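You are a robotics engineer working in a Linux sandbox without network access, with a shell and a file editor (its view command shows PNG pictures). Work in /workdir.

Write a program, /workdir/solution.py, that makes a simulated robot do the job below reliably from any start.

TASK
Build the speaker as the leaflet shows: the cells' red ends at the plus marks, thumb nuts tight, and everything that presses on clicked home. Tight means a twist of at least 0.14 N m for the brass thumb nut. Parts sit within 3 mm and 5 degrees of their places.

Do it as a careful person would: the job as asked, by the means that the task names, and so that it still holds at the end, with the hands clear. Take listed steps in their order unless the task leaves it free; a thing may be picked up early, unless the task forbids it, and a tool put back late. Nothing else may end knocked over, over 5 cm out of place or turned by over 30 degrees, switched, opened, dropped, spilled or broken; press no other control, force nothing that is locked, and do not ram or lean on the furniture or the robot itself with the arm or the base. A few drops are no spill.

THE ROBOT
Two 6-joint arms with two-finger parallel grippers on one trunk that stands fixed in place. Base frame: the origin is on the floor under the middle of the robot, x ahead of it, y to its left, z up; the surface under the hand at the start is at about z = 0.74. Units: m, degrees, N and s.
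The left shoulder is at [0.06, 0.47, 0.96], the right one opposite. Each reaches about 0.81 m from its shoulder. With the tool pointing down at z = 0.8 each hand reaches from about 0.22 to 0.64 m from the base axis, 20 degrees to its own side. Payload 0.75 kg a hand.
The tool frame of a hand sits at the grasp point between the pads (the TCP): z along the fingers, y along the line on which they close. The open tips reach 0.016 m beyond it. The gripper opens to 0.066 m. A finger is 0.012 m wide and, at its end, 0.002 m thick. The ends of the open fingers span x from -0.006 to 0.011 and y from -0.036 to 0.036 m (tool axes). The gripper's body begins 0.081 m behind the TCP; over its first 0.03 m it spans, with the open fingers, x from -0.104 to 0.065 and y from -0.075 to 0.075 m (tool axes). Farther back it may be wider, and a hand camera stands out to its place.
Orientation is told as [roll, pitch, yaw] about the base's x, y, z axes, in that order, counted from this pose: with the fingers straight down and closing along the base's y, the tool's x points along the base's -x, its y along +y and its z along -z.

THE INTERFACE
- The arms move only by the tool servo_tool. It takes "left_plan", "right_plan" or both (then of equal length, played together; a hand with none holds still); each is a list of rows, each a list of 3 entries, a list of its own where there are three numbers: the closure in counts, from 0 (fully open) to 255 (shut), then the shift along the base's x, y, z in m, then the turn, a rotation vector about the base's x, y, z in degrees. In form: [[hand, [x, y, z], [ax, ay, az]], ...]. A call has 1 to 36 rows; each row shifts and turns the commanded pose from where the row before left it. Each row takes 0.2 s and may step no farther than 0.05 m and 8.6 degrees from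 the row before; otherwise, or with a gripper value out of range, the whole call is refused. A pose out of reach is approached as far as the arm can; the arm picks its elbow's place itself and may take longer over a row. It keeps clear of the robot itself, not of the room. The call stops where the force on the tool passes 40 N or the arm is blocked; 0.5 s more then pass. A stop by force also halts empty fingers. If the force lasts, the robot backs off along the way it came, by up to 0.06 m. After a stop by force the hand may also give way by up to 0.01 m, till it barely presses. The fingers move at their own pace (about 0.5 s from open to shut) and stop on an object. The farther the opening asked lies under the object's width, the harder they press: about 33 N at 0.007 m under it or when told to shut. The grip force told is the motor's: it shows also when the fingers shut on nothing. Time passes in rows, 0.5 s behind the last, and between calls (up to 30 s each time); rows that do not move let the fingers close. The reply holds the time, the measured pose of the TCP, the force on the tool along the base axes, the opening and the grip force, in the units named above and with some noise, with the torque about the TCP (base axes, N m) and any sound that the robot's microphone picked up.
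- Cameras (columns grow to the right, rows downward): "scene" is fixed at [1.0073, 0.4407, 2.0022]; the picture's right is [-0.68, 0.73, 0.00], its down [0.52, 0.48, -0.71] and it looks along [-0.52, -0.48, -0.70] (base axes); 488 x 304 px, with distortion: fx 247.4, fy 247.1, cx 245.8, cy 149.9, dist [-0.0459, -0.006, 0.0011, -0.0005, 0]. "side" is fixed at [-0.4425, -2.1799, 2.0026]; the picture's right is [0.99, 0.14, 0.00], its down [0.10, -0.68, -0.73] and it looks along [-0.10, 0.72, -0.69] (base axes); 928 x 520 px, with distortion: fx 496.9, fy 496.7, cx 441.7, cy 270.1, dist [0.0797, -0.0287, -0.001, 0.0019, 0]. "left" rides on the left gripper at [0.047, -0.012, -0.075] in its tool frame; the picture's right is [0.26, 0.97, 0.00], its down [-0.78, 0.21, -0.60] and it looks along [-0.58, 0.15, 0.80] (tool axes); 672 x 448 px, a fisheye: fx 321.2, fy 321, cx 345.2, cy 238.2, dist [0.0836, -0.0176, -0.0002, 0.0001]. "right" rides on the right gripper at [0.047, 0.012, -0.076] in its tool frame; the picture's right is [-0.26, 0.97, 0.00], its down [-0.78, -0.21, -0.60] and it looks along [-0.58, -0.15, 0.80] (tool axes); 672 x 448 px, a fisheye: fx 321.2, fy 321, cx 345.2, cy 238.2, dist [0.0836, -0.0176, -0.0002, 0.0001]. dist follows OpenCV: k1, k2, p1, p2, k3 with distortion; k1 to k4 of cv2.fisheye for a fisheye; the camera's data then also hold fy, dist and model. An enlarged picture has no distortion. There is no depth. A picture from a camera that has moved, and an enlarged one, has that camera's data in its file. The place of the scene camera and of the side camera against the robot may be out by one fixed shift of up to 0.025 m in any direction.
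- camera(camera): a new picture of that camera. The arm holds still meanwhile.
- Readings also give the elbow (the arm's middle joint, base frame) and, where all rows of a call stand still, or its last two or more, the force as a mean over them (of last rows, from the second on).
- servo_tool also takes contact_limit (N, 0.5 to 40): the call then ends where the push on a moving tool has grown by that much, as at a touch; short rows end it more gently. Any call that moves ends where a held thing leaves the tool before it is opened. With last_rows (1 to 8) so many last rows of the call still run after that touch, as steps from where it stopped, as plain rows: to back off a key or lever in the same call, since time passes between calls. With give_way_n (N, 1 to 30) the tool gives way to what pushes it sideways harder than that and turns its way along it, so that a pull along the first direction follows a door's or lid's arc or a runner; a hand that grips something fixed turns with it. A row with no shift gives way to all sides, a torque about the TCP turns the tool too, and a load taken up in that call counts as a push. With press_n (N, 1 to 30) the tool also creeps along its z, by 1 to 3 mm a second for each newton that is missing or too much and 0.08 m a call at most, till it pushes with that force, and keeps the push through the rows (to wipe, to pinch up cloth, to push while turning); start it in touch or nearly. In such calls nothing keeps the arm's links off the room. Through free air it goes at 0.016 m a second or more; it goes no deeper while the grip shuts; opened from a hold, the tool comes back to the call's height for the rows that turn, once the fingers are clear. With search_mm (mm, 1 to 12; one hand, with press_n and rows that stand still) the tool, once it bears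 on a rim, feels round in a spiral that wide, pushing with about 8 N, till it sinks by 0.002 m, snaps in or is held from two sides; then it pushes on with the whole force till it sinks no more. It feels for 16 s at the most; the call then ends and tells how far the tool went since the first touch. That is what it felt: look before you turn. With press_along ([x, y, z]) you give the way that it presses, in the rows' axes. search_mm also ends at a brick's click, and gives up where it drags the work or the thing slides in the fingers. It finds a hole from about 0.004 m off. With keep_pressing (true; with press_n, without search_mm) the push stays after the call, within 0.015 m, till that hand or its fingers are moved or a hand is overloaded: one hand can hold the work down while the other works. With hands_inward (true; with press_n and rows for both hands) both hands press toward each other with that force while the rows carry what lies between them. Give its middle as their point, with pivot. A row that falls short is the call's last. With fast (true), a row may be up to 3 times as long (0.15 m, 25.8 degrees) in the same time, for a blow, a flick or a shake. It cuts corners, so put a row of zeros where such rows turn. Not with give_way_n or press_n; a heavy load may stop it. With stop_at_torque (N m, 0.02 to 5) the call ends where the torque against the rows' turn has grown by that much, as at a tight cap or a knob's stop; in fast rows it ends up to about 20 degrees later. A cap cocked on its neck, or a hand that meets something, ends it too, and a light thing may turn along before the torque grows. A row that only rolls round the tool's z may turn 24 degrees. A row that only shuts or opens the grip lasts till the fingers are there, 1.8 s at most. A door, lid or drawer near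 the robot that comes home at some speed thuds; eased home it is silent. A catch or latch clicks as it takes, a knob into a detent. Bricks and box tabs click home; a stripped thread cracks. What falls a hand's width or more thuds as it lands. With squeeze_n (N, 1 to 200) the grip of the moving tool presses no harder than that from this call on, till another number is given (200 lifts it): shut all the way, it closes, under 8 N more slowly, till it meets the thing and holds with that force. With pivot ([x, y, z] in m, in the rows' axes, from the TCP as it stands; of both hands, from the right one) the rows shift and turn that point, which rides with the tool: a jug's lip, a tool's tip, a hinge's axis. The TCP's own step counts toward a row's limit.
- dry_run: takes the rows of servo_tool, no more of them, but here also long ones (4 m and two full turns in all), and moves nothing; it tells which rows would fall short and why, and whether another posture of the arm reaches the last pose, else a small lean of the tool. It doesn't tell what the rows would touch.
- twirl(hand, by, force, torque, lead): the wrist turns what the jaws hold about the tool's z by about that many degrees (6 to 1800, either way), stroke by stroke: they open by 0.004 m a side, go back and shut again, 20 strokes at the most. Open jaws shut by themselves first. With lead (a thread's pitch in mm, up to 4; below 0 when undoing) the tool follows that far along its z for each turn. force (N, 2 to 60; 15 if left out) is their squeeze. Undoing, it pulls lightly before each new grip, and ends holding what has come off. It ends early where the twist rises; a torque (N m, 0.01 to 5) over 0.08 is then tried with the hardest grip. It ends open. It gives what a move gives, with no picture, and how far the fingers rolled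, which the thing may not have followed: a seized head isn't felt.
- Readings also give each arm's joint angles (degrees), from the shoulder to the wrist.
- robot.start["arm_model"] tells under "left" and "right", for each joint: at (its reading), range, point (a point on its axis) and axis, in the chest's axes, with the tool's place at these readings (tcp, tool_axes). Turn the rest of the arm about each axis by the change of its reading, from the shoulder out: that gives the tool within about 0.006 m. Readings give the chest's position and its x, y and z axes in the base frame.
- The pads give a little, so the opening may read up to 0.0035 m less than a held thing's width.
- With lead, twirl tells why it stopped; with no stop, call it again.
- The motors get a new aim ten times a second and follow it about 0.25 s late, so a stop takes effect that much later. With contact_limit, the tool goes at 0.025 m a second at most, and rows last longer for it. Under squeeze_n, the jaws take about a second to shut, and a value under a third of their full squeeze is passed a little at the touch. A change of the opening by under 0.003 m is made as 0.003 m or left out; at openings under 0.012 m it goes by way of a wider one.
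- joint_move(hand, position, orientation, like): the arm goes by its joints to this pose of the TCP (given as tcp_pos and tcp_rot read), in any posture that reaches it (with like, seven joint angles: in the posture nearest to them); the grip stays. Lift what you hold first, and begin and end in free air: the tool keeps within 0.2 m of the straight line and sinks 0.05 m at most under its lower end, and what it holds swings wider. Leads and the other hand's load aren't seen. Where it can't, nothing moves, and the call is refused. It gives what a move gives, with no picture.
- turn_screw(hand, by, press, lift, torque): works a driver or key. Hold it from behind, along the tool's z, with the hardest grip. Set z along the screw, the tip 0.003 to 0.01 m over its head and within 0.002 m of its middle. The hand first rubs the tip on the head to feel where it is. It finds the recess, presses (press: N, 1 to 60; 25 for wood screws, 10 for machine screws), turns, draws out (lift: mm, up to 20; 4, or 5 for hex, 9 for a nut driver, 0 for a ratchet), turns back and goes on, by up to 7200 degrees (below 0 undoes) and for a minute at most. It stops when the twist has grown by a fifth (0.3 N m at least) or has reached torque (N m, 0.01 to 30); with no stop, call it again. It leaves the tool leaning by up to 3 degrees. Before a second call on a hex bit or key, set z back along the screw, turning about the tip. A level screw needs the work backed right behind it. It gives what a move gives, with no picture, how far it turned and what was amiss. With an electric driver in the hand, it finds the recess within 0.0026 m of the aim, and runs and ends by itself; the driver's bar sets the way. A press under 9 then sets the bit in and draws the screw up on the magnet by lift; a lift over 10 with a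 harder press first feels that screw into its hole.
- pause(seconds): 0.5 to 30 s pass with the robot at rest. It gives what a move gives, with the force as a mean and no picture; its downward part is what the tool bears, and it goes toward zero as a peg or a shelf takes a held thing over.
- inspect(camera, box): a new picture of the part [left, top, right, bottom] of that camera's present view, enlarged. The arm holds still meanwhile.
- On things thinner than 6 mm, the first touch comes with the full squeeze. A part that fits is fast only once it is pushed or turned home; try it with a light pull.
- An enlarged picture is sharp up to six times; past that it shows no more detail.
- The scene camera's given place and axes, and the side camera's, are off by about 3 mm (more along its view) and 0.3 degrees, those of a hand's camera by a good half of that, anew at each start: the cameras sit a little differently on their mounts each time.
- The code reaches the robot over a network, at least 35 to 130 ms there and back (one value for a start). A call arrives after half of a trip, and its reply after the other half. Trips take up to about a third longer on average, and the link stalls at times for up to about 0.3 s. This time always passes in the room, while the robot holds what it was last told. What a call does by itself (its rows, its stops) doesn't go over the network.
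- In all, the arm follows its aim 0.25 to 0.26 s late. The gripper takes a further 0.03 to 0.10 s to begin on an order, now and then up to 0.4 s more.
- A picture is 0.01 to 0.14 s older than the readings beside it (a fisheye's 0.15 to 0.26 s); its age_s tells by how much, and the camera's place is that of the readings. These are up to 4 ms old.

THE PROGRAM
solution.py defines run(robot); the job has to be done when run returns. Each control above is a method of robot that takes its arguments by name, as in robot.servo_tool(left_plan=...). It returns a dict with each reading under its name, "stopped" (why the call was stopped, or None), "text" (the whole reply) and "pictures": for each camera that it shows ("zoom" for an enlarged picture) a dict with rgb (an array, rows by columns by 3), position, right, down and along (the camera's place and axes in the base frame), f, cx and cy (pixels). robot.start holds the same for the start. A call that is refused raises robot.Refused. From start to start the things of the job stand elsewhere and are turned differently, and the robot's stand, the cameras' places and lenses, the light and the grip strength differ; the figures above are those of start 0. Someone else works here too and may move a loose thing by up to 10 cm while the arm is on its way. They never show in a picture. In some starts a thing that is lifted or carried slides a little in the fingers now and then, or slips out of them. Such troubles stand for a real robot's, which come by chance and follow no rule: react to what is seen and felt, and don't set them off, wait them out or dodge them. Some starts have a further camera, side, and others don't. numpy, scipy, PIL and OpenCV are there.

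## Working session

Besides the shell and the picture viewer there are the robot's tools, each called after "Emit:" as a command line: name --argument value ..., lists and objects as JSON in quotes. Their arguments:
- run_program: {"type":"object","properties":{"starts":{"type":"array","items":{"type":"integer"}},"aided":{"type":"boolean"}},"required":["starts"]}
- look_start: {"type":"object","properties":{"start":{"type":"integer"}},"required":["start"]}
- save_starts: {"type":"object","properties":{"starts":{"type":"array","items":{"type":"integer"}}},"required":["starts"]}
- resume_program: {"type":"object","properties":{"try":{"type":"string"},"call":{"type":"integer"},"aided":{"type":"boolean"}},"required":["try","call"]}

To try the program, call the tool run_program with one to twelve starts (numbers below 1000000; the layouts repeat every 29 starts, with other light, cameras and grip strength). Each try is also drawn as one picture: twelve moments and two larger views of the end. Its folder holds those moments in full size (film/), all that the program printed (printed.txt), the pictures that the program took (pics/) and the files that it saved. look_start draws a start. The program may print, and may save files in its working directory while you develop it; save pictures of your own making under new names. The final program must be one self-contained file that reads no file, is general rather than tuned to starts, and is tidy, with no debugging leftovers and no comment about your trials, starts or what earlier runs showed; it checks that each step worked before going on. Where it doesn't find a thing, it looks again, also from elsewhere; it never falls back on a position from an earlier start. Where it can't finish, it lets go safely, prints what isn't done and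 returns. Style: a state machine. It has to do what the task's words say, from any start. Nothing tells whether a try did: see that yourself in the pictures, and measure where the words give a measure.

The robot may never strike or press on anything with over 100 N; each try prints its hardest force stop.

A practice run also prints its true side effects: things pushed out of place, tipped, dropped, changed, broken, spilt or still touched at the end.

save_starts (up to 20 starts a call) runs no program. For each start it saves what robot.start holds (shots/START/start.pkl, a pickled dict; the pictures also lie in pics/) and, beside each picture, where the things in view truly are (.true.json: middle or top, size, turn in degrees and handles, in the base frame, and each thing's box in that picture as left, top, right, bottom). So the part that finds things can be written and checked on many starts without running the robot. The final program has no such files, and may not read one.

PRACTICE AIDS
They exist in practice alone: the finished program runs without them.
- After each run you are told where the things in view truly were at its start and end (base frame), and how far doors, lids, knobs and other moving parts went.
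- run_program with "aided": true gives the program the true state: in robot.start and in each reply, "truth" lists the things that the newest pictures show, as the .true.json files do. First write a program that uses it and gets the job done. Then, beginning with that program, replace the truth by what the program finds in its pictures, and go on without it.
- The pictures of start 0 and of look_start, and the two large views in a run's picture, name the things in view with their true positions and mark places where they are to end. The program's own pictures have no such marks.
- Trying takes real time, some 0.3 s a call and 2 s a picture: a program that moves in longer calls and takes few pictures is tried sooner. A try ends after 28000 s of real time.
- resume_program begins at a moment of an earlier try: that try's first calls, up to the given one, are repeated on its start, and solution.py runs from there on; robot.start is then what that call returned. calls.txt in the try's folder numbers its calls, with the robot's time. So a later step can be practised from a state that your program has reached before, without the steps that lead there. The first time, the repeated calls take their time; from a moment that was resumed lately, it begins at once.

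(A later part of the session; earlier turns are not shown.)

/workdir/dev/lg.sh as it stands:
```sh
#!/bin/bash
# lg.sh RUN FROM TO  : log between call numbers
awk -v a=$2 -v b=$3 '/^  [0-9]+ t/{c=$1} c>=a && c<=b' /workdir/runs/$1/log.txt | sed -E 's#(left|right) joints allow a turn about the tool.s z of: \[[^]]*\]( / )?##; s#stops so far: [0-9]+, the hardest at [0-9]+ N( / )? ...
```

Emit:
run_program --starts '[1,2,3,4,7,9,10,12,14,22]'

```text
start 1: the program ran to its end; ended at 560 s after 404 calls; force stops 0; side effects: none; picture: runs/030_start1/film.png
truly, at the start (base frame, m): speaker shell middle [0.516, -0.007, 0.77], turned -175.0 degrees; amplifier board middle [0.43, 0.38, 0.77], turned -130.0 degrees; speaker front panel middle [0.603, 0.314, 0.76], turned -95.0 degrees; speaker driver middle [0.624, -0.245, 0.763], turned -87.0 degrees; speaker driver middle [0.63, -0.365, 0.763], turned -87.0 degrees; lithium cell middle [0.519, 0.253, 0.753], turned -95.0 degrees; lithium cell middle [0.472, 0.257, 0.753], turned -95.0 degrees; brass thumb nut middle [0.423, 0.417, 0.75], turned 85.0 degrees; brass thumb nut middle [0.413, 0.301, 0.75], turned 85.0 degrees; brass thumb nut middle [0.408, 0.243, 0.75], turned 85.0 degrees; round grille middle [0.539, -0.249, 0.752], turned 93.0 degrees; tweeter middle [0.431, -0.224, 0.755], turned -82.0 degrees; round grille middle [0.545, -0.369, 0.752], turned 93.0 degrees; tweeter middle [0.479, -0.383, 0.755], turned 93.0 degrees; volume knob middle [0.475, -0.313, 0.753], turned 93.0 degrees; green button cap middle [0.425, -0.37, 0.751], turned 93.0 degrees
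truly, at the end (base frame, m): speaker shell middle [0.386, 0.001, 0.77], turned -95.0 degrees; amplifier board middle [0.386, 0.0, 0.784], turned -94.0 degrees; speaker front panel middle [0.386, 0.0, 0.788], turned -95.0 degrees; speaker driver middle [0.392, 0.069, 0.781], turned -52.0 degrees; speaker driver middle [0.625, -0.308, 0.763], turned -88.0 degrees; lithium cell middle [0.369, 0.002, 0.76], turned -95.0 degrees; lithium cell middle [0.403, -0.001, 0.76], turned -95.0 degrees; brass thumb nut middle [0.423, 0.417, 0.75], turned 85.0 degrees; brass thumb nut middle [0.413, 0.301, 0.75], turned 85.0 degrees; brass thumb nut middle [0.408, 0.243, 0.75], turned 85.0 degrees; round grille middle [0.541, -0.247, 0.752], turned 94.0 degrees; tweeter middle [0.431, -0.224, 0.755], turned -82.0 degrees; round grille middle [0.545, -0.369, 0.752], turned 93.0 degrees; tweeter middle [0.479, -0.383, 0.755], turned 93.0 degrees; volume knob middle [0.475, -0.313, 0.753], turned 93.0 degrees; green button cap middle [0.425, -0.37, 0.751], turned 93.0 degrees
pick: the fingers did not shut on the part
pick: the fingers did not shut on the part
pick: the fingers did not shut on the part
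pick: the fingers did not shut on the part
SKIPPED driver
place: the seat of the grille does not show clearly
place: the seat of the grille does not show clearly
place: the seat of the grille does not show clearly
Not done: grille, grille, tweeter, tweeter, volume knob, green cap, white cap, orange cap
calls 404 pics 75 sim 560 real 605

start 2: the program ran to its end; ended at 487 s after 370 calls; force stops 0; side effects: none; picture: runs/030_start2/film.png
truly, at the start (base frame, m): speaker shell middle [0.371, -0.114, 0.77], turned 89.0 degrees; amplifier board middle [0.31, 0.345, 0.768], turned 3.0 degrees; speaker front panel middle [0.45, 0.229, 0.76], turned -89.0 degrees; speaker driver middle [0.481, -0.365, 0.763], turned -92.0 degrees; speaker driver middle [0.477, -0.485, 0.763], turned -92.0 degrees; lithium cell middle [0.373, 0.16, 0.753], turned -89.0 degrees; lithium cell middle [0.325, 0.16, 0.753], turned -89.0 degrees; round grille middle [0.396, -0.363, 0.752], turned 88.0 degrees; tweeter middle [0.293, -0.317, 0.755], turned -60.0 degrees; round grille middle [0.392, -0.483, 0.752], turned 88.0 degrees; tweeter middle [0.325, -0.491, 0.755], turned 88.0 degrees; volume knob middle [0.327, -0.421, 0.753], turned 88.0 degrees; green button cap middle [0.273, -0.474, 0.751], turned 88.0 degrees; white button cap middle [0.326, -0.384, 0.751], turned 147.0 degrees; orange button cap middle [0.274, -0.419, 0.751], turned 88.0 degrees; pink towel middle [0.56, 0.531, 0.757], its own corners [[0.584, 0.545, 0.743], [0.489, 0.617, 0.744], [0.503, 0.39, 0.743], [0.693, 0.463, 0.745]], 43% lying open
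truly, at the end (base frame, m): speaker shell middle [0.283, -0.055, 0.77], turned -89.0 degrees; amplifier board middle [0.284, -0.055, 0.784], turned -89.0 degrees; speaker front panel middle [0.284, -0.055, 0.788], turned -89.0 degrees; speaker driver middle [0.287, -0.124, 0.781], turned -41.0 degrees; speaker driver middle [0.284, 0.013, 0.781], turned -31.0 degrees; lithium cell middle [0.266, -0.055, 0.759], turned -89.0 degrees; lithium cell middle [0.301, -0.054, 0.76], turned -90.0 degrees; round grille middle [0.396, -0.363, 0.752], turned 88.0 degrees; tweeter middle [0.293, -0.317, 0.755], turned -60.0 degrees; round grille middle [0.393, -0.484, 0.752], turned 81.0 degrees; tweeter middle [0.325, -0.491, 0.755], turned 88.0 degrees; volume knob middle [0.327, -0.421, 0.753], turned 88.0 degrees; green button cap middle [0.273, -0.474, 0.751], turned 88.0 degrees; white button cap middle [0.326, -0.384, 0.751], turned 147.0 degrees; orange button cap middle [0.274, -0.419, 0.751], turned 88.0 degrees; cream parts tray middle [0.379, -0.422, 0.746], turned -92.0 degrees
shift_shell: the right arm falls short of a pose
place: the seat of the grille does not show clearly
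place: the seat of the grille does not show clearly
place: the seat of the grille does not show clearly
Not done: grille, grille, tweeter, tweeter, volume knob, green cap, white cap, orange cap
calls 370 pics 69 sim 487 real 554

start 3: the program ran to its end; ended at 511 s after 387 calls; force stops 0; side effects: none; picture: runs/030_start3/film.png
truly, at the start (base frame, m): speaker shell middle [0.445, 0.05, 0.77], turned 173.0 degrees; amplifier board middle [0.43, 0.394, 0.766], turned -81.0 degrees; speaker front panel middle [0.56, 0.309, 0.76], turned -92.0 degrees; speaker driver middle [0.586, -0.271, 0.763], turned -94.0 degrees; speaker driver middle [0.578, -0.391, 0.763], turned -94.0 degrees; lithium cell middle [0.479, 0.244, 0.753], turned -92.0 degrees; lithium cell middle [0.431, 0.246, 0.753], turned -92.0 degrees; brass thumb nut middle [0.376, 0.403, 0.75], turned 88.0 degrees; brass thumb nut middle [0.373, 0.345, 0.75], turned 88.0 degrees; brass thumb nut middle [0.371, 0.287, 0.75], turned 88.0 degrees; brass thumb nut middle [0.369, 0.229, 0.75], turned 88.0 degrees; round grille middle [0.501, -0.266, 0.752], turned 86.0 degrees; tweeter middle [0.405, -0.157, 0.75], turned -7.0 degrees; round grille middle [0.493, -0.385, 0.752], turned 86.0 degrees; tweeter middle [0.425, -0.391, 0.755], turned 86.0 degrees; volume knob middle [0.43, -0.321, 0.753], turned 86.0 degrees
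truly, at the end (base frame, m): speaker shell middle [0.325, -0.002, 0.77], turned -90.0 degrees; amplifier board middle [0.325, -0.002, 0.784], turned -90.0 degrees; speaker front panel middle [0.325, -0.001, 0.788], turned -90.0 degrees; speaker driver middle [0.326, 0.068, 0.781], turned -54.0 degrees; speaker driver middle [0.326, -0.068, 0.781], turned -44.0 degrees; lithium cell middle [0.307, -0.002, 0.759], turned -90.0 degrees; lithium cell middle [0.342, -0.001, 0.76], turned -90.0 degrees; brass thumb nut middle [0.375, 0.404, 0.75], turned 88.0 degrees; brass thumb nut middle [0.372, 0.346, 0.75], turned 88.0 degrees; brass thumb nut middle [0.37, 0.288, 0.75], turned 88.0 degrees; brass thumb nut middle [0.368, 0.23, 0.75], turned 88.0 degrees; round grille middle [0.503, -0.265, 0.752], turned 86.0 degrees; tweeter middle [0.405, -0.157, 0.75], turned -7.0 degrees; round grille middle [0.493, -0.385, 0.752], turned 86.0 degrees; tweeter middle [0.425, -0.391, 0.755], turned 86.0 degrees; volume knob middle [0.43, -0.321, 0.753], turned 86.0 degrees
place: the seat of the grille does not show clearly
place: the seat of the grille does not show clearly
place: the seat of the grille does not show clearly
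Not done: grille, grille, tweeter, tweeter, volume knob, green cap, white cap, orange cap
calls 387 pics 71 sim 511 real 602

start 4: the program ran to its end; ended at 656 s after 473 calls; force stops 0; side effects: none; picture: runs/030_start4/film.png
truly, at the start (base frame, m): speaker shell middle [0.525, 0.049, 0.77], turned 161.0 degrees; amplifier board middle [0.396, 0.384, 0.767], turned -175.0 degrees; speaker front panel middle [0.622, 0.39, 0.76], turned -87.0 degrees; speaker driver middle [0.623, -0.226, 0.763], turned -95.0 degrees; speaker driver middle [0.613, -0.345, 0.763], turned -95.0 degrees; lithium cell middle [0.547, 0.318, 0.753], turned -87.0 degrees; brass thumb nut middle [0.43, 0.468, 0.75], turned 93.0 degrees; brass thumb nut middle [0.435, 0.352, 0.75], turned 93.0 degrees; brass thumb nut middle [0.438, 0.294, 0.75], turned 93.0 degrees; round grille middle [0.539, -0.218, 0.752], turned 85.0 degrees; tweeter middle [0.42, -0.178, 0.755], turned -54.0 degrees; round grille middle [0.528, -0.338, 0.752], turned 85.0 degrees; tweeter middle [0.461, -0.342, 0.755], turned 85.0 degrees; volume knob middle [0.467, -0.272, 0.753], turned 85.0 degrees; green button cap middle [0.409, -0.322, 0.751], turned 85.0 degrees; white button cap middle [0.469, -0.148, 0.751], turned -14.0 degrees
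truly, at the end (base frame, m): speaker shell middle [0.375, 0.014, 0.77], turned -89.0 degrees; amplifier board middle [0.375, 0.014, 0.784], turned -89.0 degrees; speaker front panel middle [0.376, 0.014, 0.788], turned -89.0 degrees; speaker driver middle [0.376, -0.052, 0.781], turned -66.0 degrees; speaker driver middle [0.375, 0.083, 0.781], turned -45.0 degrees; lithium cell middle [0.357, 0.013, 0.76], turned -89.0 degrees; brass thumb nut middle [0.43, 0.468, 0.75], turned 93.0 degrees; brass thumb nut middle [0.435, 0.352, 0.75], turned 93.0 degrees; brass thumb nut middle [0.438, 0.294, 0.75], turned 93.0 degrees; round grille middle [0.54, -0.217, 0.752], turned 84.0 degrees; tweeter middle [0.42, -0.178, 0.755], turned -54.0 degrees; round grille middle [0.528, -0.338, 0.752], turned 85.0 degrees; tweeter middle [0.461, -0.342, 0.755], turned 85.0 degrees; volume knob middle [0.467, -0.272, 0.753], turned 85.0 degrees; green button cap middle [0.409, -0.322, 0.751], turned 85.0 degrees; white button cap middle [0.469, -0.148, 0.751], turned -14.0 degrees
place: the seat of the grille does not show clearly
place: the seat of the grille does not show clearly
place: the seat of the grille does not show clearly
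Not done: grille, grille, tweeter, tweeter, volume knob, green cap, white cap, orange cap
calls 473 pics 78 sim 656 real 689

start 7: the program ran to its end; ended at 215 s after 131 calls; force stops 0; side effects: none; picture: runs/030_start7/film.png
truly, at the start (base frame, m): speaker shell middle [0.394, -0.047, 0.77], turned -17.0 degrees; amplifier board middle [0.331, 0.336, 0.77], turned 22.0 degrees; speaker front panel middle [0.513, 0.249, 0.76], turned -95.0 degrees; speaker driver middle [0.528, -0.302, 0.763], turned -82.0 degrees; speaker driver middle [0.544, -0.421, 0.763], turned -82.0 degrees; lithium cell middle [0.429, 0.188, 0.753], turned -95.0 degrees; lithium cell middle [0.382, 0.192, 0.753], turned -95.0 degrees; brass thumb nut middle [0.328, 0.294, 0.75], turned 85.0 degrees; brass thumb nut middle [0.323, 0.236, 0.75], turned 85.0 degrees; brass thumb nut middle [0.318, 0.178, 0.75], turned 85.0 degrees; round grille middle [0.443, -0.313, 0.752], turned 98.0 degrees; tweeter middle [0.331, -0.344, 0.755], turned 88.0 degrees; round grille middle [0.46, -0.432, 0.752], turned 98.0 degrees; tweeter middle [0.395, -0.451, 0.755], turned 98.0 degrees; volume knob middle [0.385, -0.382, 0.753], turned 98.0 degrees; green button cap middle [0.34, -0.443, 0.751], turned 98.0 degrees
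truly, at the end (base frame, m): speaker shell middle [0.294, -0.02, 0.77], turned -93.0 degrees; amplifier board middle [0.332, 0.336, 0.77], turned 22.0 degrees; speaker front panel middle [0.513, 0.249, 0.76], turned -95.0 degrees; speaker driver middle [0.528, -0.302, 0.763], turned -82.0 degrees; speaker driver middle [0.544, -0.421, 0.763], turned -82.0 degrees; lithium cell middle [0.43, 0.188, 0.753], turned -95.0 degrees; lithium cell middle [0.382, 0.192, 0.753], turned -95.0 degrees; brass thumb nut middle [0.328, 0.293, 0.75], turned 85.0 degrees; brass thumb nut middle [0.323, 0.236, 0.75], turned 85.0 degrees; brass thumb nut middle [0.318, 0.178, 0.75], turned 85.0 degrees; round grille middle [0.443, -0.313, 0.752], turned 98.0 degrees; tweeter middle [0.331, -0.344, 0.755], turned 88.0 degrees; round grille middle [0.46, -0.432, 0.752], turned 98.0 degrees; tweeter middle [0.395, -0.451, 0.755], turned 98.0 degrees; volume knob middle [0.385, -0.382, 0.753], turned 98.0 degrees; green button cap middle [0.34, -0.443, 0.751], turned 98.0 degrees
pick: the fingers came down on something
pick: the fingers came down on something
pick: the fingers came down on something
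Not done: cell, cell, amplifier board, front panel, thumb nut, thumb nut, thumb nut, thumb nut, driver, driver, grille, grille, tweeter, tweeter, volume knob, green cap, white cap, orange cap
calls 131 pics 40 sim 215 real 236

start 9: the program ran to its end; ended at 493 s after 361 calls; force stops 0; side effects: none; picture: runs/030_start9/film.png
truly, at the start (base frame, m): speaker shell middle [0.499, -0.039, 0.77], turned 31.0 degrees; amplifier board middle [0.338, 0.259, 0.767], turned 69.0 degrees; speaker front panel middle [0.565, 0.251, 0.76], turned -102.0 degrees; speaker driver middle [0.583, -0.261, 0.763], turned -90.0 degrees; speaker driver middle [0.583, -0.381, 0.763], turned -90.0 degrees; lithium cell middle [0.474, 0.2, 0.753], turned -102.0 degrees; lithium cell middle [0.427, 0.21, 0.753], turned -102.0 degrees; brass thumb nut middle [0.399, 0.375, 0.75], turned 78.0 degrees; brass thumb nut middle [0.387, 0.318, 0.75], turned 78.0 degrees; brass thumb nut middle [0.375, 0.261, 0.75], turned 77.0 degrees; brass thumb nut middle [0.363, 0.205, 0.75], turned 78.0 degrees; round grille middle [0.498, -0.261, 0.752], turned 90.0 degrees; tweeter middle [0.396, -0.266, 0.755], turned 141.0 degrees; round grille middle [0.498, -0.381, 0.752], turned 90.0 degrees; tweeter middle [0.431, -0.391, 0.755], turned 90.0 degrees; volume knob middle [0.431, -0.321, 0.753], turned 90.0 degrees
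truly, at the end (base frame, m): speaker shell middle [0.339, -0.001, 0.77], turned -86.0 degrees; amplifier board middle [0.34, -0.001, 0.784], turned -86.0 degrees; speaker front panel middle [0.34, 0.0, 0.788], turned -86.0 degrees; speaker driver middle [0.345, -0.067, 0.781], turned -56.0 degrees; speaker driver middle [0.336, 0.069, 0.781], turned -36.0 degrees; lithium cell middle [0.322, -0.002, 0.76], turned -86.0 degrees; lithium cell middle [0.357, 0.001, 0.76], turned -86.0 degrees; brass thumb nut middle [0.399, 0.376, 0.75], turned 78.0 degrees; brass thumb nut middle [0.387, 0.319, 0.75], turned 78.0 degrees; brass thumb nut middle [0.375, 0.263, 0.75], turned 78.0 degrees; brass thumb nut middle [0.363, 0.206, 0.75], turned 78.0 degrees; round grille middle [0.498, -0.261, 0.752], turned 90.0 degrees; tweeter middle [0.396, -0.266, 0.755], turned 141.0 degrees; round grille middle [0.498, -0.381, 0.752], turned 90.0 degrees; tweeter middle [0.431, -0.391, 0.755], turned 90.0 degrees; volume knob middle [0.431, -0.321, 0.753], turned 90.0 degrees
place: the seat of the grille does not show clearly
place: the seat of the grille does not show clearly
place: the seat of the grille does not show clearly
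Not done: grille, grille, tweeter, tweeter, volume knob, green cap, white cap, orange cap
calls 361 pics 69 sim 493 real 562

start 10: the program ran to its end; ended at 542 s after 408 calls; force stops 0; side effects: none; picture: runs/030_start10/film.png
truly, at the start (base frame, m): speaker shell middle [0.56, 0.094, 0.77], turned 149.0 degrees; amplifier board middle [0.399, 0.464, 0.77], turned 63.0 degrees; speaker front panel middle [0.603, 0.38, 0.76], turned -89.0 degrees; speaker driver middle [0.615, -0.217, 0.763], turned -90.0 degrees; speaker driver middle [0.615, -0.337, 0.763], turned -90.0 degrees; lithium cell middle [0.526, 0.311, 0.753], turned -89.0 degrees; lithium cell middle [0.478, 0.31, 0.753], turned -89.0 degrees; brass thumb nut middle [0.414, 0.406, 0.75], turned 91.0 degrees; brass thumb nut middle [0.415, 0.348, 0.75], turned 91.0 degrees; brass thumb nut middle [0.416, 0.29, 0.75], turned 91.0 degrees; round grille middle [0.53, -0.217, 0.752], turned 90.0 degrees; tweeter middle [0.507, -0.123, 0.751], turned 91.0 degrees; round grille middle [0.53, -0.337, 0.752], turned 90.0 degrees; tweeter middle [0.463, -0.347, 0.755], turned 90.0 degrees; volume knob middle [0.463, -0.277, 0.753], turned 90.0 degrees; green button cap middle [0.41, -0.332, 0.751], turned 90.0 degrees
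truly, at the end (base frame, m): speaker shell middle [0.392, 0.008, 0.77], turned -99.0 degrees; amplifier board middle [0.393, 0.008, 0.784], turned -99.0 degrees; speaker front panel middle [0.392, 0.008, 0.788], turned -98.0 degrees; speaker driver middle [0.401, 0.074, 0.781], turned -50.0 degrees; speaker driver middle [0.592, -0.296, 0.765], turned -117.0 degrees; lithium cell middle [0.375, 0.011, 0.759], turned -99.0 degrees; lithium cell middle [0.409, 0.006, 0.759], turned -99.0 degrees; brass thumb nut middle [0.413, 0.407, 0.75], turned 91.0 degrees; brass thumb nut middle [0.414, 0.349, 0.75], turned 91.0 degrees; brass thumb nut middle [0.415, 0.291, 0.75], turned 91.0 degrees; round grille middle [0.531, -0.216, 0.752], turned 90.0 degrees; tweeter middle [0.507, -0.123, 0.751], turned 91.0 degrees; round grille middle [0.53, -0.337, 0.752], turned 90.0 degrees; tweeter middle [0.463, -0.347, 0.755], turned 90.0 degrees; volume knob middle [0.463, -0.277, 0.753], turned 90.0 degrees; green button cap middle [0.41, -0.332, 0.751], turned 90.0 degrees
pick: the fingers did not shut on the part
pick: the fingers did not shut on the part
SKIPPED driver
place: the seat of the grille does not show clearly
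place: the seat of the grille does not show clearly
place: the seat of the grille does not show clearly
Not done: grille, grille, tweeter, tweeter, volume knob, green cap, white cap, orange cap
calls 408 pics 75 sim 542 real 591

start 12: the program ran to its end; ended at 500 s after 353 calls; force stops 0; side effects: none; picture: runs/030_start12/film.png
truly, at the start (base frame, m): speaker shell middle [0.527, 0.031, 0.77], turned 16.0 degrees; amplifier board middle [0.363, 0.386, 0.77], turned -17.0 degrees; speaker front panel middle [0.571, 0.319, 0.76], turned -87.0 degrees; speaker driver middle [0.595, -0.23, 0.763], turned -80.0 degrees; speaker driver middle [0.615, -0.348, 0.763], turned -80.0 degrees; lithium cell middle [0.497, 0.247, 0.753], turned -87.0 degrees; lithium cell middle [0.449, 0.245, 0.753], turned -87.0 degrees; brass thumb nut middle [0.382, 0.339, 0.75], turned 92.0 degrees; brass thumb nut middle [0.385, 0.281, 0.75], turned 93.0 degrees; brass thumb nut middle [0.388, 0.223, 0.75], turned 93.0 degrees; round grille middle [0.512, -0.244, 0.752], turned 100.0 degrees; tweeter middle [0.439, -0.274, 0.755], turned 37.0 degrees; round grille middle [0.531, -0.362, 0.752], turned 100.0 degrees; tweeter middle [0.467, -0.383, 0.755], turned 100.0 degrees; volume knob middle [0.455, -0.314, 0.753], turned 100.0 degrees; green button cap middle [0.412, -0.377, 0.751], turned 100.0 degrees
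truly, at the end (base frame, m): speaker shell middle [0.371, -0.001, 0.77], turned -88.0 degrees; amplifier board middle [0.371, -0.002, 0.784], turned -88.0 degrees; speaker front panel middle [0.372, 0.0, 0.788], turned -88.0 degrees; speaker driver middle [0.375, -0.068, 0.781], turned -48.0 degrees; speaker driver middle [0.371, 0.068, 0.781], turned -28.0 degrees; lithium cell middle [0.354, -0.002, 0.76], turned -89.0 degrees; lithium cell middle [0.389, -0.001, 0.759], turned -89.0 degrees; brass thumb nut middle [0.382, 0.339, 0.75], turned 93.0 degrees; brass thumb nut middle [0.385, 0.281, 0.75], turned 93.0 degrees; brass thumb nut middle [0.388, 0.223, 0.75], turned 93.0 degrees; round grille middle [0.513, -0.243, 0.752], turned 99.0 degrees; tweeter middle [0.439, -0.274, 0.755], turned 37.0 degrees; round grille middle [0.531, -0.362, 0.752], turned 100.0 degrees; tweeter middle [0.467, -0.383, 0.755], turned 100.0 degrees; volume knob middle [0.455, -0.314, 0.753], turned 100.0 degrees; green button cap middle [0.412, -0.377, 0.751], turned 100.0 degrees
place: the seat of the grille does not show clearly
place: the seat of the grille does not show clearly
place: the seat of the grille does not show clearly
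Not done: grille, grille, tweeter, tweeter, volume knob, green cap, white cap, orange cap
calls 353 pics 68 sim 500 real 562

start 14: the program ran to its end; ended at 240 s after 150 calls; force stops 0; side effects: none; picture: runs/030_start14/film.png
truly, at the start (base frame, m): speaker shell middle [0.431, -0.062, 0.77], turned 157.0 degrees; amplifier board middle [0.296, 0.293, 0.768], turned -97.0 degrees; speaker front panel middle [0.513, 0.281, 0.76], turned -89.0 degrees; speaker driver middle [0.561, -0.333, 0.763], turned -93.0 degrees; speaker driver middle [0.556, -0.453, 0.763], turned -93.0 degrees; lithium cell middle [0.436, 0.211, 0.753], turned -89.0 degrees; lithium cell middle [0.388, 0.21, 0.753], turned -89.0 degrees; brass thumb nut middle [0.323, 0.364, 0.75], turned 91.0 degrees; brass thumb nut middle [0.324, 0.306, 0.75], turned 91.0 degrees; brass thumb nut middle [0.325, 0.248, 0.75], turned 91.0 degrees; brass thumb nut middle [0.327, 0.19, 0.75], turned 91.0 degrees; round grille middle [0.476, -0.329, 0.752], turned 87.0 degrees; tweeter middle [0.349, -0.29, 0.755], turned -17.0 degrees; round grille middle [0.471, -0.449, 0.752], turned 87.0 degrees; tweeter middle [0.403, -0.455, 0.755], turned 87.0 degrees; volume knob middle [0.407, -0.386, 0.753], turned 87.0 degrees
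truly, at the end (base frame, m): speaker shell middle [0.292, -0.01, 0.77], turned -92.0 degrees; amplifier board middle [0.296, 0.293, 0.768], turned -97.0 degrees; speaker front panel middle [0.513, 0.281, 0.76], turned -89.0 degrees; speaker driver middle [0.561, -0.333, 0.763], turned -93.0 degrees; speaker driver middle [0.556, -0.453, 0.763], turned -93.0 degrees; lithium cell middle [0.309, -0.01, 0.76], turned -92.0 degrees; brass thumb nut middle [0.323, 0.364, 0.75], turned 91.0 degrees; brass thumb nut middle [0.324, 0.306, 0.75], turned 91.0 degrees; brass thumb nut middle [0.325, 0.248, 0.75], turned 91.0 degrees; brass thumb nut middle [0.326, 0.19, 0.75], turned 91.0 degrees; round grille middle [0.476, -0.329, 0.752], turned 87.0 degrees; tweeter middle [0.349, -0.29, 0.755], turned -17.0 degrees; round grille middle [0.471, -0.449, 0.752], turned 87.0 degrees; tweeter middle [0.403, -0.455, 0.755], turned 87.0 degrees; volume knob middle [0.407, -0.386, 0.753], turned 87.0 degrees; green button cap middle [0.351, -0.438, 0.751], turned 87.0 degrees
choose: no hand reaches both the cell and its place
choose: no hand reaches both the cell and its place
Not done: cell, amplifier board, front panel, thumb nut, thumb nut, thumb nut, thumb nut, driver, driver, grille, grille, tweeter, tweeter, volume knob, green cap, white cap, orange cap
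calls 150 pics 46 sim 240 real 260

start 22: the program ran to its end; ended at 486 s after 354 calls; force stops 0; side effects: none; picture: runs/030_start22/film.png
truly, at the start (base frame, m): speaker shell middle [0.522, 0.02, 0.77], turned -11.0 degrees; amplifier board middle [0.315, 0.247, 0.765], turned -73.0 degrees; speaker front panel middle [0.559, 0.328, 0.76], turned -90.0 degrees; speaker driver middle [0.595, -0.27, 0.763], turned -92.0 degrees; speaker driver middle [0.59, -0.39, 0.763], turned -92.0 degrees; lithium cell middle [0.481, 0.26, 0.753], turned -90.0 degrees; lithium cell middle [0.433, 0.26, 0.753], turned -90.0 degrees; brass thumb nut middle [0.371, 0.416, 0.75], turned 90.0 degrees; brass thumb nut middle [0.371, 0.358, 0.75], turned 90.0 degrees; brass thumb nut middle [0.371, 0.3, 0.75], turned 90.0 degrees; brass thumb nut middle [0.371, 0.242, 0.75], turned 90.0 degrees; round grille middle [0.51, -0.267, 0.752], turned 88.0 degrees; tweeter middle [0.419, -0.218, 0.755], turned 124.0 degrees; round grille middle [0.505, -0.387, 0.752], turned 88.0 degrees; tweeter middle [0.438, -0.394, 0.755], turned 88.0 degrees; volume knob middle [0.441, -0.324, 0.753], turned 88.0 degrees
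truly, at the end (base frame, m): speaker shell middle [0.336, 0.013, 0.77], turned -89.0 degrees; amplifier board middle [0.336, 0.013, 0.784], turned -89.0 degrees; speaker front panel middle [0.336, 0.014, 0.788], turned -89.0 degrees; speaker driver middle [0.335, 0.083, 0.781], turned -52.0 degrees; speaker driver middle [0.338, -0.053, 0.781], turned -42.0 degrees; lithium cell middle [0.318, 0.013, 0.76], turned -90.0 degrees; lithium cell middle [0.353, 0.014, 0.76], turned -90.0 degrees; brass thumb nut middle [0.37, 0.416, 0.75], turned 90.0 degrees; brass thumb nut middle [0.37, 0.358, 0.75], turned 90.0 degrees; brass thumb nut middle [0.369, 0.3, 0.75], turned 90.0 degrees; brass thumb nut middle [0.369, 0.242, 0.75], turned 90.0 degrees; round grille middle [0.555, -0.334, 0.752], turned 86.0 degrees; tweeter middle [0.419, -0.218, 0.755], turned 124.0 degrees; round grille middle [0.505, -0.387, 0.752], turned 88.0 degrees; tweeter middle [0.438, -0.394, 0.755], turned 88.0 degrees; volume knob middle [0.441, -0.324, 0.753], turned 88.0 degrees
place: the seat of the grille does not show clearly
place: the seat of the grille does not show clearly
Not done: grille, grille, tweeter, tweeter, volume knob, green cap, white cap, orange cap
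calls 354 pics 70 sim 486 real 565
```

```bash
cd /workdir; cat dev/vw.py | head -60; grep -n "STATE" runs/030_start3/log.txt | tail -24
```

```text
# vw.py RUN "idx list" size cols [nofit]
import sys,pickle,glob; sys.path.insert(0,'/workdir'); sys.path.insert(0,'/workdir/dev')
import numpy as np,cv2
from plot import grid
src=''.join(open(f).read() for f in sorted(glob.glob('/workdir/src/*.py')))+open('/workdir/dev/harness.py').read()
exec(compile(src,'sol','exec'))
def load(run): return pickle.load(open(glob.glob(f'/workdir/runs/{run}/views.pkl')[0],'rb'))
def view(r):
    v=View(dict(f=r['f'],cx=r['c'][0],cy=r['c'][1],rgb=cv2.imdecode(r['jpg'],1)[:,:,::-1]),r['camera'],[(fingers_shape(r['opening']),r['tool'])]); return v
def snap(run,pat): return _unflat(pickle.load(open(sorted(glob.glob(f'/workdir/runs/{run}/snap_{pat}.pkl'))[-1],'rb')),None)
def overlay(v,im,shape,pose,others=()):
    e,_=v.edges_of(shape,pose,others)
    if len(e):
        fin=max(2,.45*MM/v.pixel_size(carry(pose,shape.middle))); off,st,_=v.probe(pose,e,1.5*fin)
        for u,o,k in zip(v.project(carry(pose,e[:,:3])),off,st): cv2.circle(im,tuple(np.round(u*16).astype(int)),22,(0,255,0) if k>.3 and abs(o)<.7*fin else (0,0,255),-1,cv2.LINE_AA,4)
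def base(v): return np.ascontiguousarray((255*(v.rgb[:,:,::-1]/255)**.75).astype(np.uint8))
def picture(r,size,fits=True,label=''):
    v=view(r); im=base(v)
    for f in r['fits'] if fits else ():
        if f['shape']: overlay(v,im,_NAMED[f['shape']],f['pose'],[(_NAMED[n],p) for n,p in f['others']])
    k=size/max(im.shape[:2]); im=cv2.resize(im,None,fx=k,fy=k,interpolation=cv2.INTER_AREA if k<1 else cv2.INTER_CUBIC); cv2.putText(im,f"{label}{r['n']} {r['state']}",(3,14),0,.5,(0,255,255)); return im
if __name__=='__main__':
    ims=[]
    for run in sys.argv[1].split(','):
        V=load(run); ims+=[picture(V[i],int(sys.argv[3]),len(sys.argv)<6,run.split('start')[-1]+':') for i in eval(sys.argv[2]) if i<len(V)]
    grid(ims,int(sys.argv[4]))
__all__=[k for k in globals() if not k.startswith('__')]
431:STATE place call 212 step 3 front panel left t303 real329
437:STATE insert call 215 step 3 front panel left t309 real336
489:STATE press call 254 step 3 front panel left t348 real395
495:STATE check call 258 step 3 front panel left t355 real412
506:STATE choose call 261 step 3 front panel left t358 real417
509:STATE pick call 262 step 8 driver right t362 real420
525:STATE place call 276 step 8 driver right t379 real434
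535:STATE insert call 281 step 8 driver right t386 real441
557:STATE press call 300 step 8 driver right t404 real466
563:STATE check call 304 step 8 driver right t411 real488
568:STATE choose call 305 step 8 driver right t411 real489
570:STATE pick call 305 step 9 driver right t411 real489
585:STATE place call 318 step 9 driver right t428 real506
595:STATE insert call 323 step 9 driver right t435 real513
613:STATE press call 338 step 9 driver right t449 real529
619:STATE check call 342 step 9 driver right t455 real542
624:STATE choose call 343 step 9 driver right t455 real543
626:STATE pick call 343 step 10 grille right t455 real543
638:STATE place call 353 step 10 grille right t470 real556
648:STATE recover call 358 step 10 grille right t477 real565
653:STATE place call 361 step 10 grille right t479 real568
663:STATE recover call 366 step 10 grille right t485 real576
668:STATE place call 369 step 10 grille right t487 real579
678:STATE recover call 374 step 10 grille right t493 real586
```

```bash
cd /workdir && cat > dev/s.sh <<'E'
#!/bin/bash
# s.sh RUN FROM TO : short log
/workdir/dev/lg.sh $1 $2 $3 ${4:-190} | grep -v "^ [0-9]* t[0-9]* [lr] n[0-9]* d[^s]*$"
E
chmod +x dev/s.sh; dev/s.sh 030_start3 338 362; python3 dev/vw.py 030_start3 "range(59,65)" 440 3
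```

```text
 left 0.8 miss [0.25 -0.28 -0.03 1.14 0.47 0.78]
STATE press call 338 step 9 driver right t449 real529
 left 0.8
STATE check call 342 step 9 driver right t455 real542
 view 60 right call 343 (345.3 -40.9 848.5 | -0.1 0.1 -112.4)
 pin front panel s0.97 a0.97 sh0.88 t1.00 (330.3 0.4 784.7 | 0.2 0.1 -89.7) d[0.1 -0.07 0.09 0.12 0.29 0.51]
 pin driver s0.92 a0.92 sh1.00 t1.00 (330.9 -66.7 761.0 | 0.2 0.7 -89.7) d[-0.6 0.02 0. 0.33 0.97 0.02]
 off seat [-0.6 0.02 0. 0.33 0.97 0.02]
STATE choose call 343 step 9 driver right t455 real543
 plan right lean 12 spot None
STATE pick call 343 step 10 grille right t455 real543
 view 61 right call 347 (538.0 -250.5 809.0 | 11.3 4.3 21.7)
 pin grille s0.99 a0.99 sh1.00 t1.00 (508.1 -263.3 744.6 | -0.2 0.0 20.0) d[-0.07 -0.14 -0. -1.37 -0.26 1.75]
STATE place call 353 step 10 grille right t470 real556
 view 62 right call 356 (344.2 90.1 850.4 | 5.9 10.4 60.2)
 pin grille s0.99 a0.99 sh0.96 t1.00 (343.1 88.9 828.2 | -0.0 0.3 60.5) d[-0.17 -0.03 0. -0.54 -0.33 -0.2]
 pin front panel s0.82 a0.97 sh0.25 t1.00 (330.2 1.3 786.1 | -0.1 0.1 -89.7) d[-0.01 -0.22 0.02 -0.09 0.94 1.39]
 view 63 right call 358 (343.4 -3.7 963.8 | 2.2 4.2 65.3)
 pin front panel s0.99 a0.99 sh0.95 t1.00 (330.1 0.0 784.5 | 0.1 -0.0 -89.7) d[0.08 -0.1 0.02 -0.22 -0.39 -0.19]
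!! place: the seat of the grille does not show clearly
STATE recover call 358 step 10 grille right t477 real565
 view 64 right call 361 (341.0 -4.6 971.1 | 2.9 4.7 56.4)
 pin front panel s0.99 a0.99 sh0.96 t1.00 (330.2 0.0 784.5 | -0.1 -0.1 -89.7) d[0.12 -0.06 0.02 0.13 -0.03 -1.44]
STATE place call 361 step 10 grille right t479 real568
```

View /tmp/a.png

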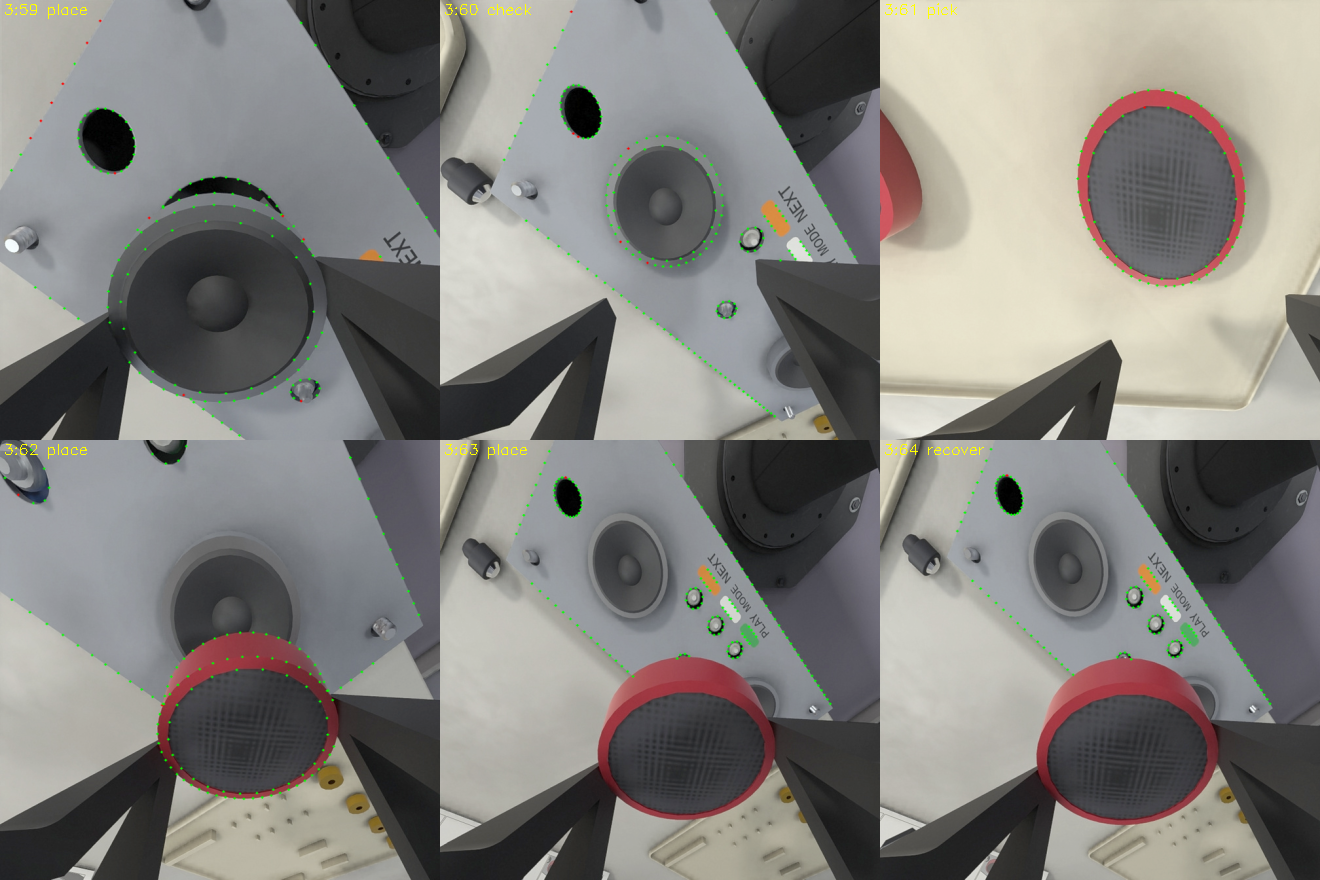

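```bash
cd /workdir && grep -n "STATE pick\|^!!\| plan" runs/030_start1/log.txt | tail -22 | cut -c1-100; echo; grep -n "STATE pick\|^!!\| plan" runs/030_start7/log.txt | cut -c1-100
```

```text
482: plan right lean 17 spot None
483:STATE pick call 248 step 8 driver right t357 real392
498:!! pick: the fingers did not shut on the part
506: plan right lean 17 spot None
507:STATE pick call 264 step 8 driver right t377 real409
573: plan right lean 0 spot None
574:STATE pick call 313 step 9 driver right t435 real496
588:!! pick: the fingers did not shut on the part
596: plan right lean 0 spot None
597:STATE pick call 329 step 9 driver right t458 real512
608:!! pick: the fingers did not shut on the part
616: plan right lean 0 spot None
617:STATE pick call 342 step 9 driver right t477 real527
630:!! pick: the fingers did not shut on the part
638:!! SKIPPED driver
639: plan right lean 17 spot None
640:STATE pick call 357 step 10 grille right t499 real542
664:!! place: the seat of the grille does not show clearly
679:!! place: the seat of the grille does not show clearly
694:!! place: the seat of the grille does not show clearly
710:!! Not done: grille, grille, tweeter, tweeter, volume knob, green cap, white cap, orange cap
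711:!! calls 404 pics 75 sim 560 real 605

234: plan left lean 0 spot None
235:STATE pick call 93 step 0 cell left t162 real185
245:!! pick: the fingers came down on something
253: plan left lean 0 spot None
254:STATE pick call 105 step 0 cell left t179 real200
265:!! pick: the fingers came down on something
273: plan left lean 0 spot None
274:STATE pick call 118 step 0 cell left t196 real216
284:!! pick: the fingers came down on something
293:!! Not done: cell, cell, amplifier board, front panel, thumb nut, thumb nut, thumb nut, thumb nu
294:!! calls 131 pics 40 sim 215 real 236
```

```bash
cd /workdir && dev/lg.sh 030_start1 248 260 170; dev/lg.sh 030_start1 313 326 170;  dev/lg.sh 030_start7 93 101 170
```

```text
 249 t359 r n3 d[0. 0. 0.] -> p[621.3 -383.6 946.1] F[11.7 1.8 -2.4] T[-0.06 0.01 -0.03] o64.5 g0 
 250 t360 r n3 d[-49.5 14.5 -70.5] -> p[570.2 -372.8 881.2] F[14. 1.4 -2.5] T[0.05 0.21 -0.01] o64.5 g0 
 251 t361 r n5 d[0.1 -1.4 -45.2] -> p[571.1 -370.8 850.6] F[-1.4 0.1 3.1] T[-0.1 0.18 0.04] o64.5 g0 
 view 52 right call 252 (568.2 -370.5 847.7 | 17.2 3.3 11.8)
 pin driver s0.95 a0.95 sh1.00 t1.00 (536.8 -372.4 738.1 | 0.4 0.1 10.0) d[-0.12 0.32 0. -7.97 4.27 -12.24]
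 253 t363 r n4 d[-7.3 4.6 -17.5] -> p[564.3 -368. 832.7] F[1.9 0.2 3.2] T[0.03 0.34 0.] o64.5 g0 
 view 53 right call 254 (561.8 -368.0 830.1 | 15.9 2.5 7.5)
 pin driver s0.86 a0.86 sh1.00 t1.00 (536.3 -371.9 736.1 | 0.4 0.1 10.0) d[-0.06 0.02 0. -0.53 0.48 -2.02]
 255 t365 r n4 d[-22.4 -3.5 -21.7] -> p[537.1 -372.8 798.] F[12.2 1.6 -5.1] T[0.05 0.33 0.] o64.5 g0 
 256 t366 r n2 d[1.3 -1.7 -9.4] -> p[539.2 -372.5 798.8] F[-8.5 -0.6 2.1] T[0.03 -0.22 -0.01] o64.5 g0 
 257 t367 r n2 d[0.1 -0. -5.9] -> p[538.3 -372.7 793.2] F[-7.1 -1. 3.2] T[-0.13 0.32 0.03] o64.5 g0 
 258 t368 r n2 d[-1. -0.4 -7.5] -> p[540.3 -372.6 787.1] F[-1. -0.3 4.2] T[0.01 0.27 -0.04] o64.5 g0 
 259 t369 r n2 d[0.4 0.4 5.8] -> p[539.8 -372.8 786.8] F[2.5 1.9 -2.5] T[-0.05 -0.34 0.04] o64.5 g0 
 260 t370 r n3 d[0. 0. 0.] -> p[539.3 -374.2 786.6] F[0.8 -0.2 -1.3] T[0.05 -0.02 -0.06] o0.0 g23 
!! pick: the fingers did not shut on the part
STATE recover call 260 step 8 driver right t370 real403
 314 t436 r n3 d[0. 0. 0.] -> p[404.1 86.1 857.3] F[-11.8 -16.9 -0.5] T[0.27 -0.11 -0.05] o63.9 g0 
 315 t440 r n15 d[162.1 -448.8 29.6] -> p[565.5 -362. 889.1] F[-11.2 -1.5 -1.] T[-0.04 -0.29 -0.03] o63.9 g0 
 316 t442 r n5 d[0.3 -2. -67.7] -> p[567.6 -363.1 825.1] F[1.6 0.3 3.7] T[-0.16 0.29 0.02] o63.9 g0 
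 view 59 right call 317 (565.0 -365.9 822.8 | -0.6 -0.1 1.4)
 pin driver s0.92 a0.92 sh1.00 t1.00 (539.1 -371.3 737.1 | 0.3 0.2 10.0) d[-0.04 -0.09 0. 2.8 0.62 1.]
 318 t443 r n3 d[-19.9 -2.9 -16.6] -> p[544. -368.8 794.4] F[14.2 2.7 -4.9] T[0.03 0.31 -0.08] o63.9 g0 
 319 t444 r n2 d[0.8 1.4 2.] -> p[544.9 -367. 796.2] F[12.7 2.9 -4.9] T[-0.01 0.3 -0.01] o63.9 g0 
 320 t445 r n2 d[0.1 -2.8 -4.1] -> p[544.9 -367. 796.4] F[0.7 0.2 -2.9] T[-0.07 -0.29 0.04] o63.9 g0 
 321 t446 r n2 d[-1.2 -1. -3.7] -> p[544.7 -367.9 796.4] F[1.6 -0.5 -0.1] T[-0.07 -0.24 0.04] o63.9 g0 
 322 t447 r n2 d[0.6 1.4 -6.3] -> p[546.5 -367.9 796.1] F[-2.3 -0.8 4.2] T[0.02 0.31 -0.07] o63.9 g0 
 323 t448 r n2 d[-2.4 0.1 -6.6] -> p[544.6 -368. 788.6] F[-6.3 -2.1 2.7] T[0. -0.28 0.01] o63.9 g0 
 324 t449 r n2 d[-0.9 -0.8 -4.6] -> p[544.8 -368.2 785.8] F[1.1 -0.5 3.3] T[-0.05 0.3 0.05] o63.9 g0 
 325 t451 r n3 d[0. 0. 0.] -> p[544.5 -368.1 784.8] F[2.2 0.3 3.4] T[-0.01 0.31 -0.02] o0.0 g26 
!! pick: the fingers did not shut on the part
STATE recover call 325 step 9 driver right t451 real506
 326 t452 r n3 d[0. 0. 0.] -> p[544. -368.3 784.1] F[2.4 1.2 3.2] T[0. 0.29 -0.03] o12.0 g0 
 94 t165 l n3 d[0. 0. 0.] -> p[305.9 -37.7 831.7] F[-0.9 1.6 -4.1] T[-0.3 -0.08 0.] o27.1 g0 
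 95 t167 l n8 d[83.3 224.9 33.5] -> p[389.5 180.8 870.2] F[9.1 -8.3 -2.4] T[0.26 0.11 -0.03] o27.1 g0 
 96 t169 l n6 d[-6.5 5. -79.7] -> p[385.1 185.5 803.] F[1.5 -1.3 3.4] T[0.18 0.26 0.05] o27.1 g0 
 view 34 left call 97 (384.5 175.5 810.8 | -0.0 -0.2 -98.6)
 pin cell s0.86 a0.86 sh1.00 t0.90 (386.4 185.8 751.0 | 0.0 0.2 -94.9) d[-0.22 0.02 -0.22 -1.53 -1.1 -0.46]
 98 t170 l n4 d[0.8 9.6 -30.9] -> p[385.4 193.4 773.3] F[0.1 -1. 3.8] T[0.22 0.18 -0.04] o27.1 g0 
 99 t171 l n2 d[-1.5 -1.1 -6.] -> p[384.6 194.3 767.5] F[-0.8 1.8 3.2] T[0.17 0.24 0.02] o27.1 g0 
 100 t172 l n2 d[0.1 -0.8 -6.2] -> p[385.1 192.9 761.2] F[-0.5 0.5 3.9] T[0.07 0.02 -0.06] o27.1 g0 
 101 t173 l n2 d[-0. 1.6 -6.9] -> p[385. 193. 758.7] F[0.7 -0.6 15.5] T[0.37 -0.05 -0.02] o26.2 g0 
!! pick: the fingers came down on something
STATE recover call 101 step 0 cell left t173 real193
```

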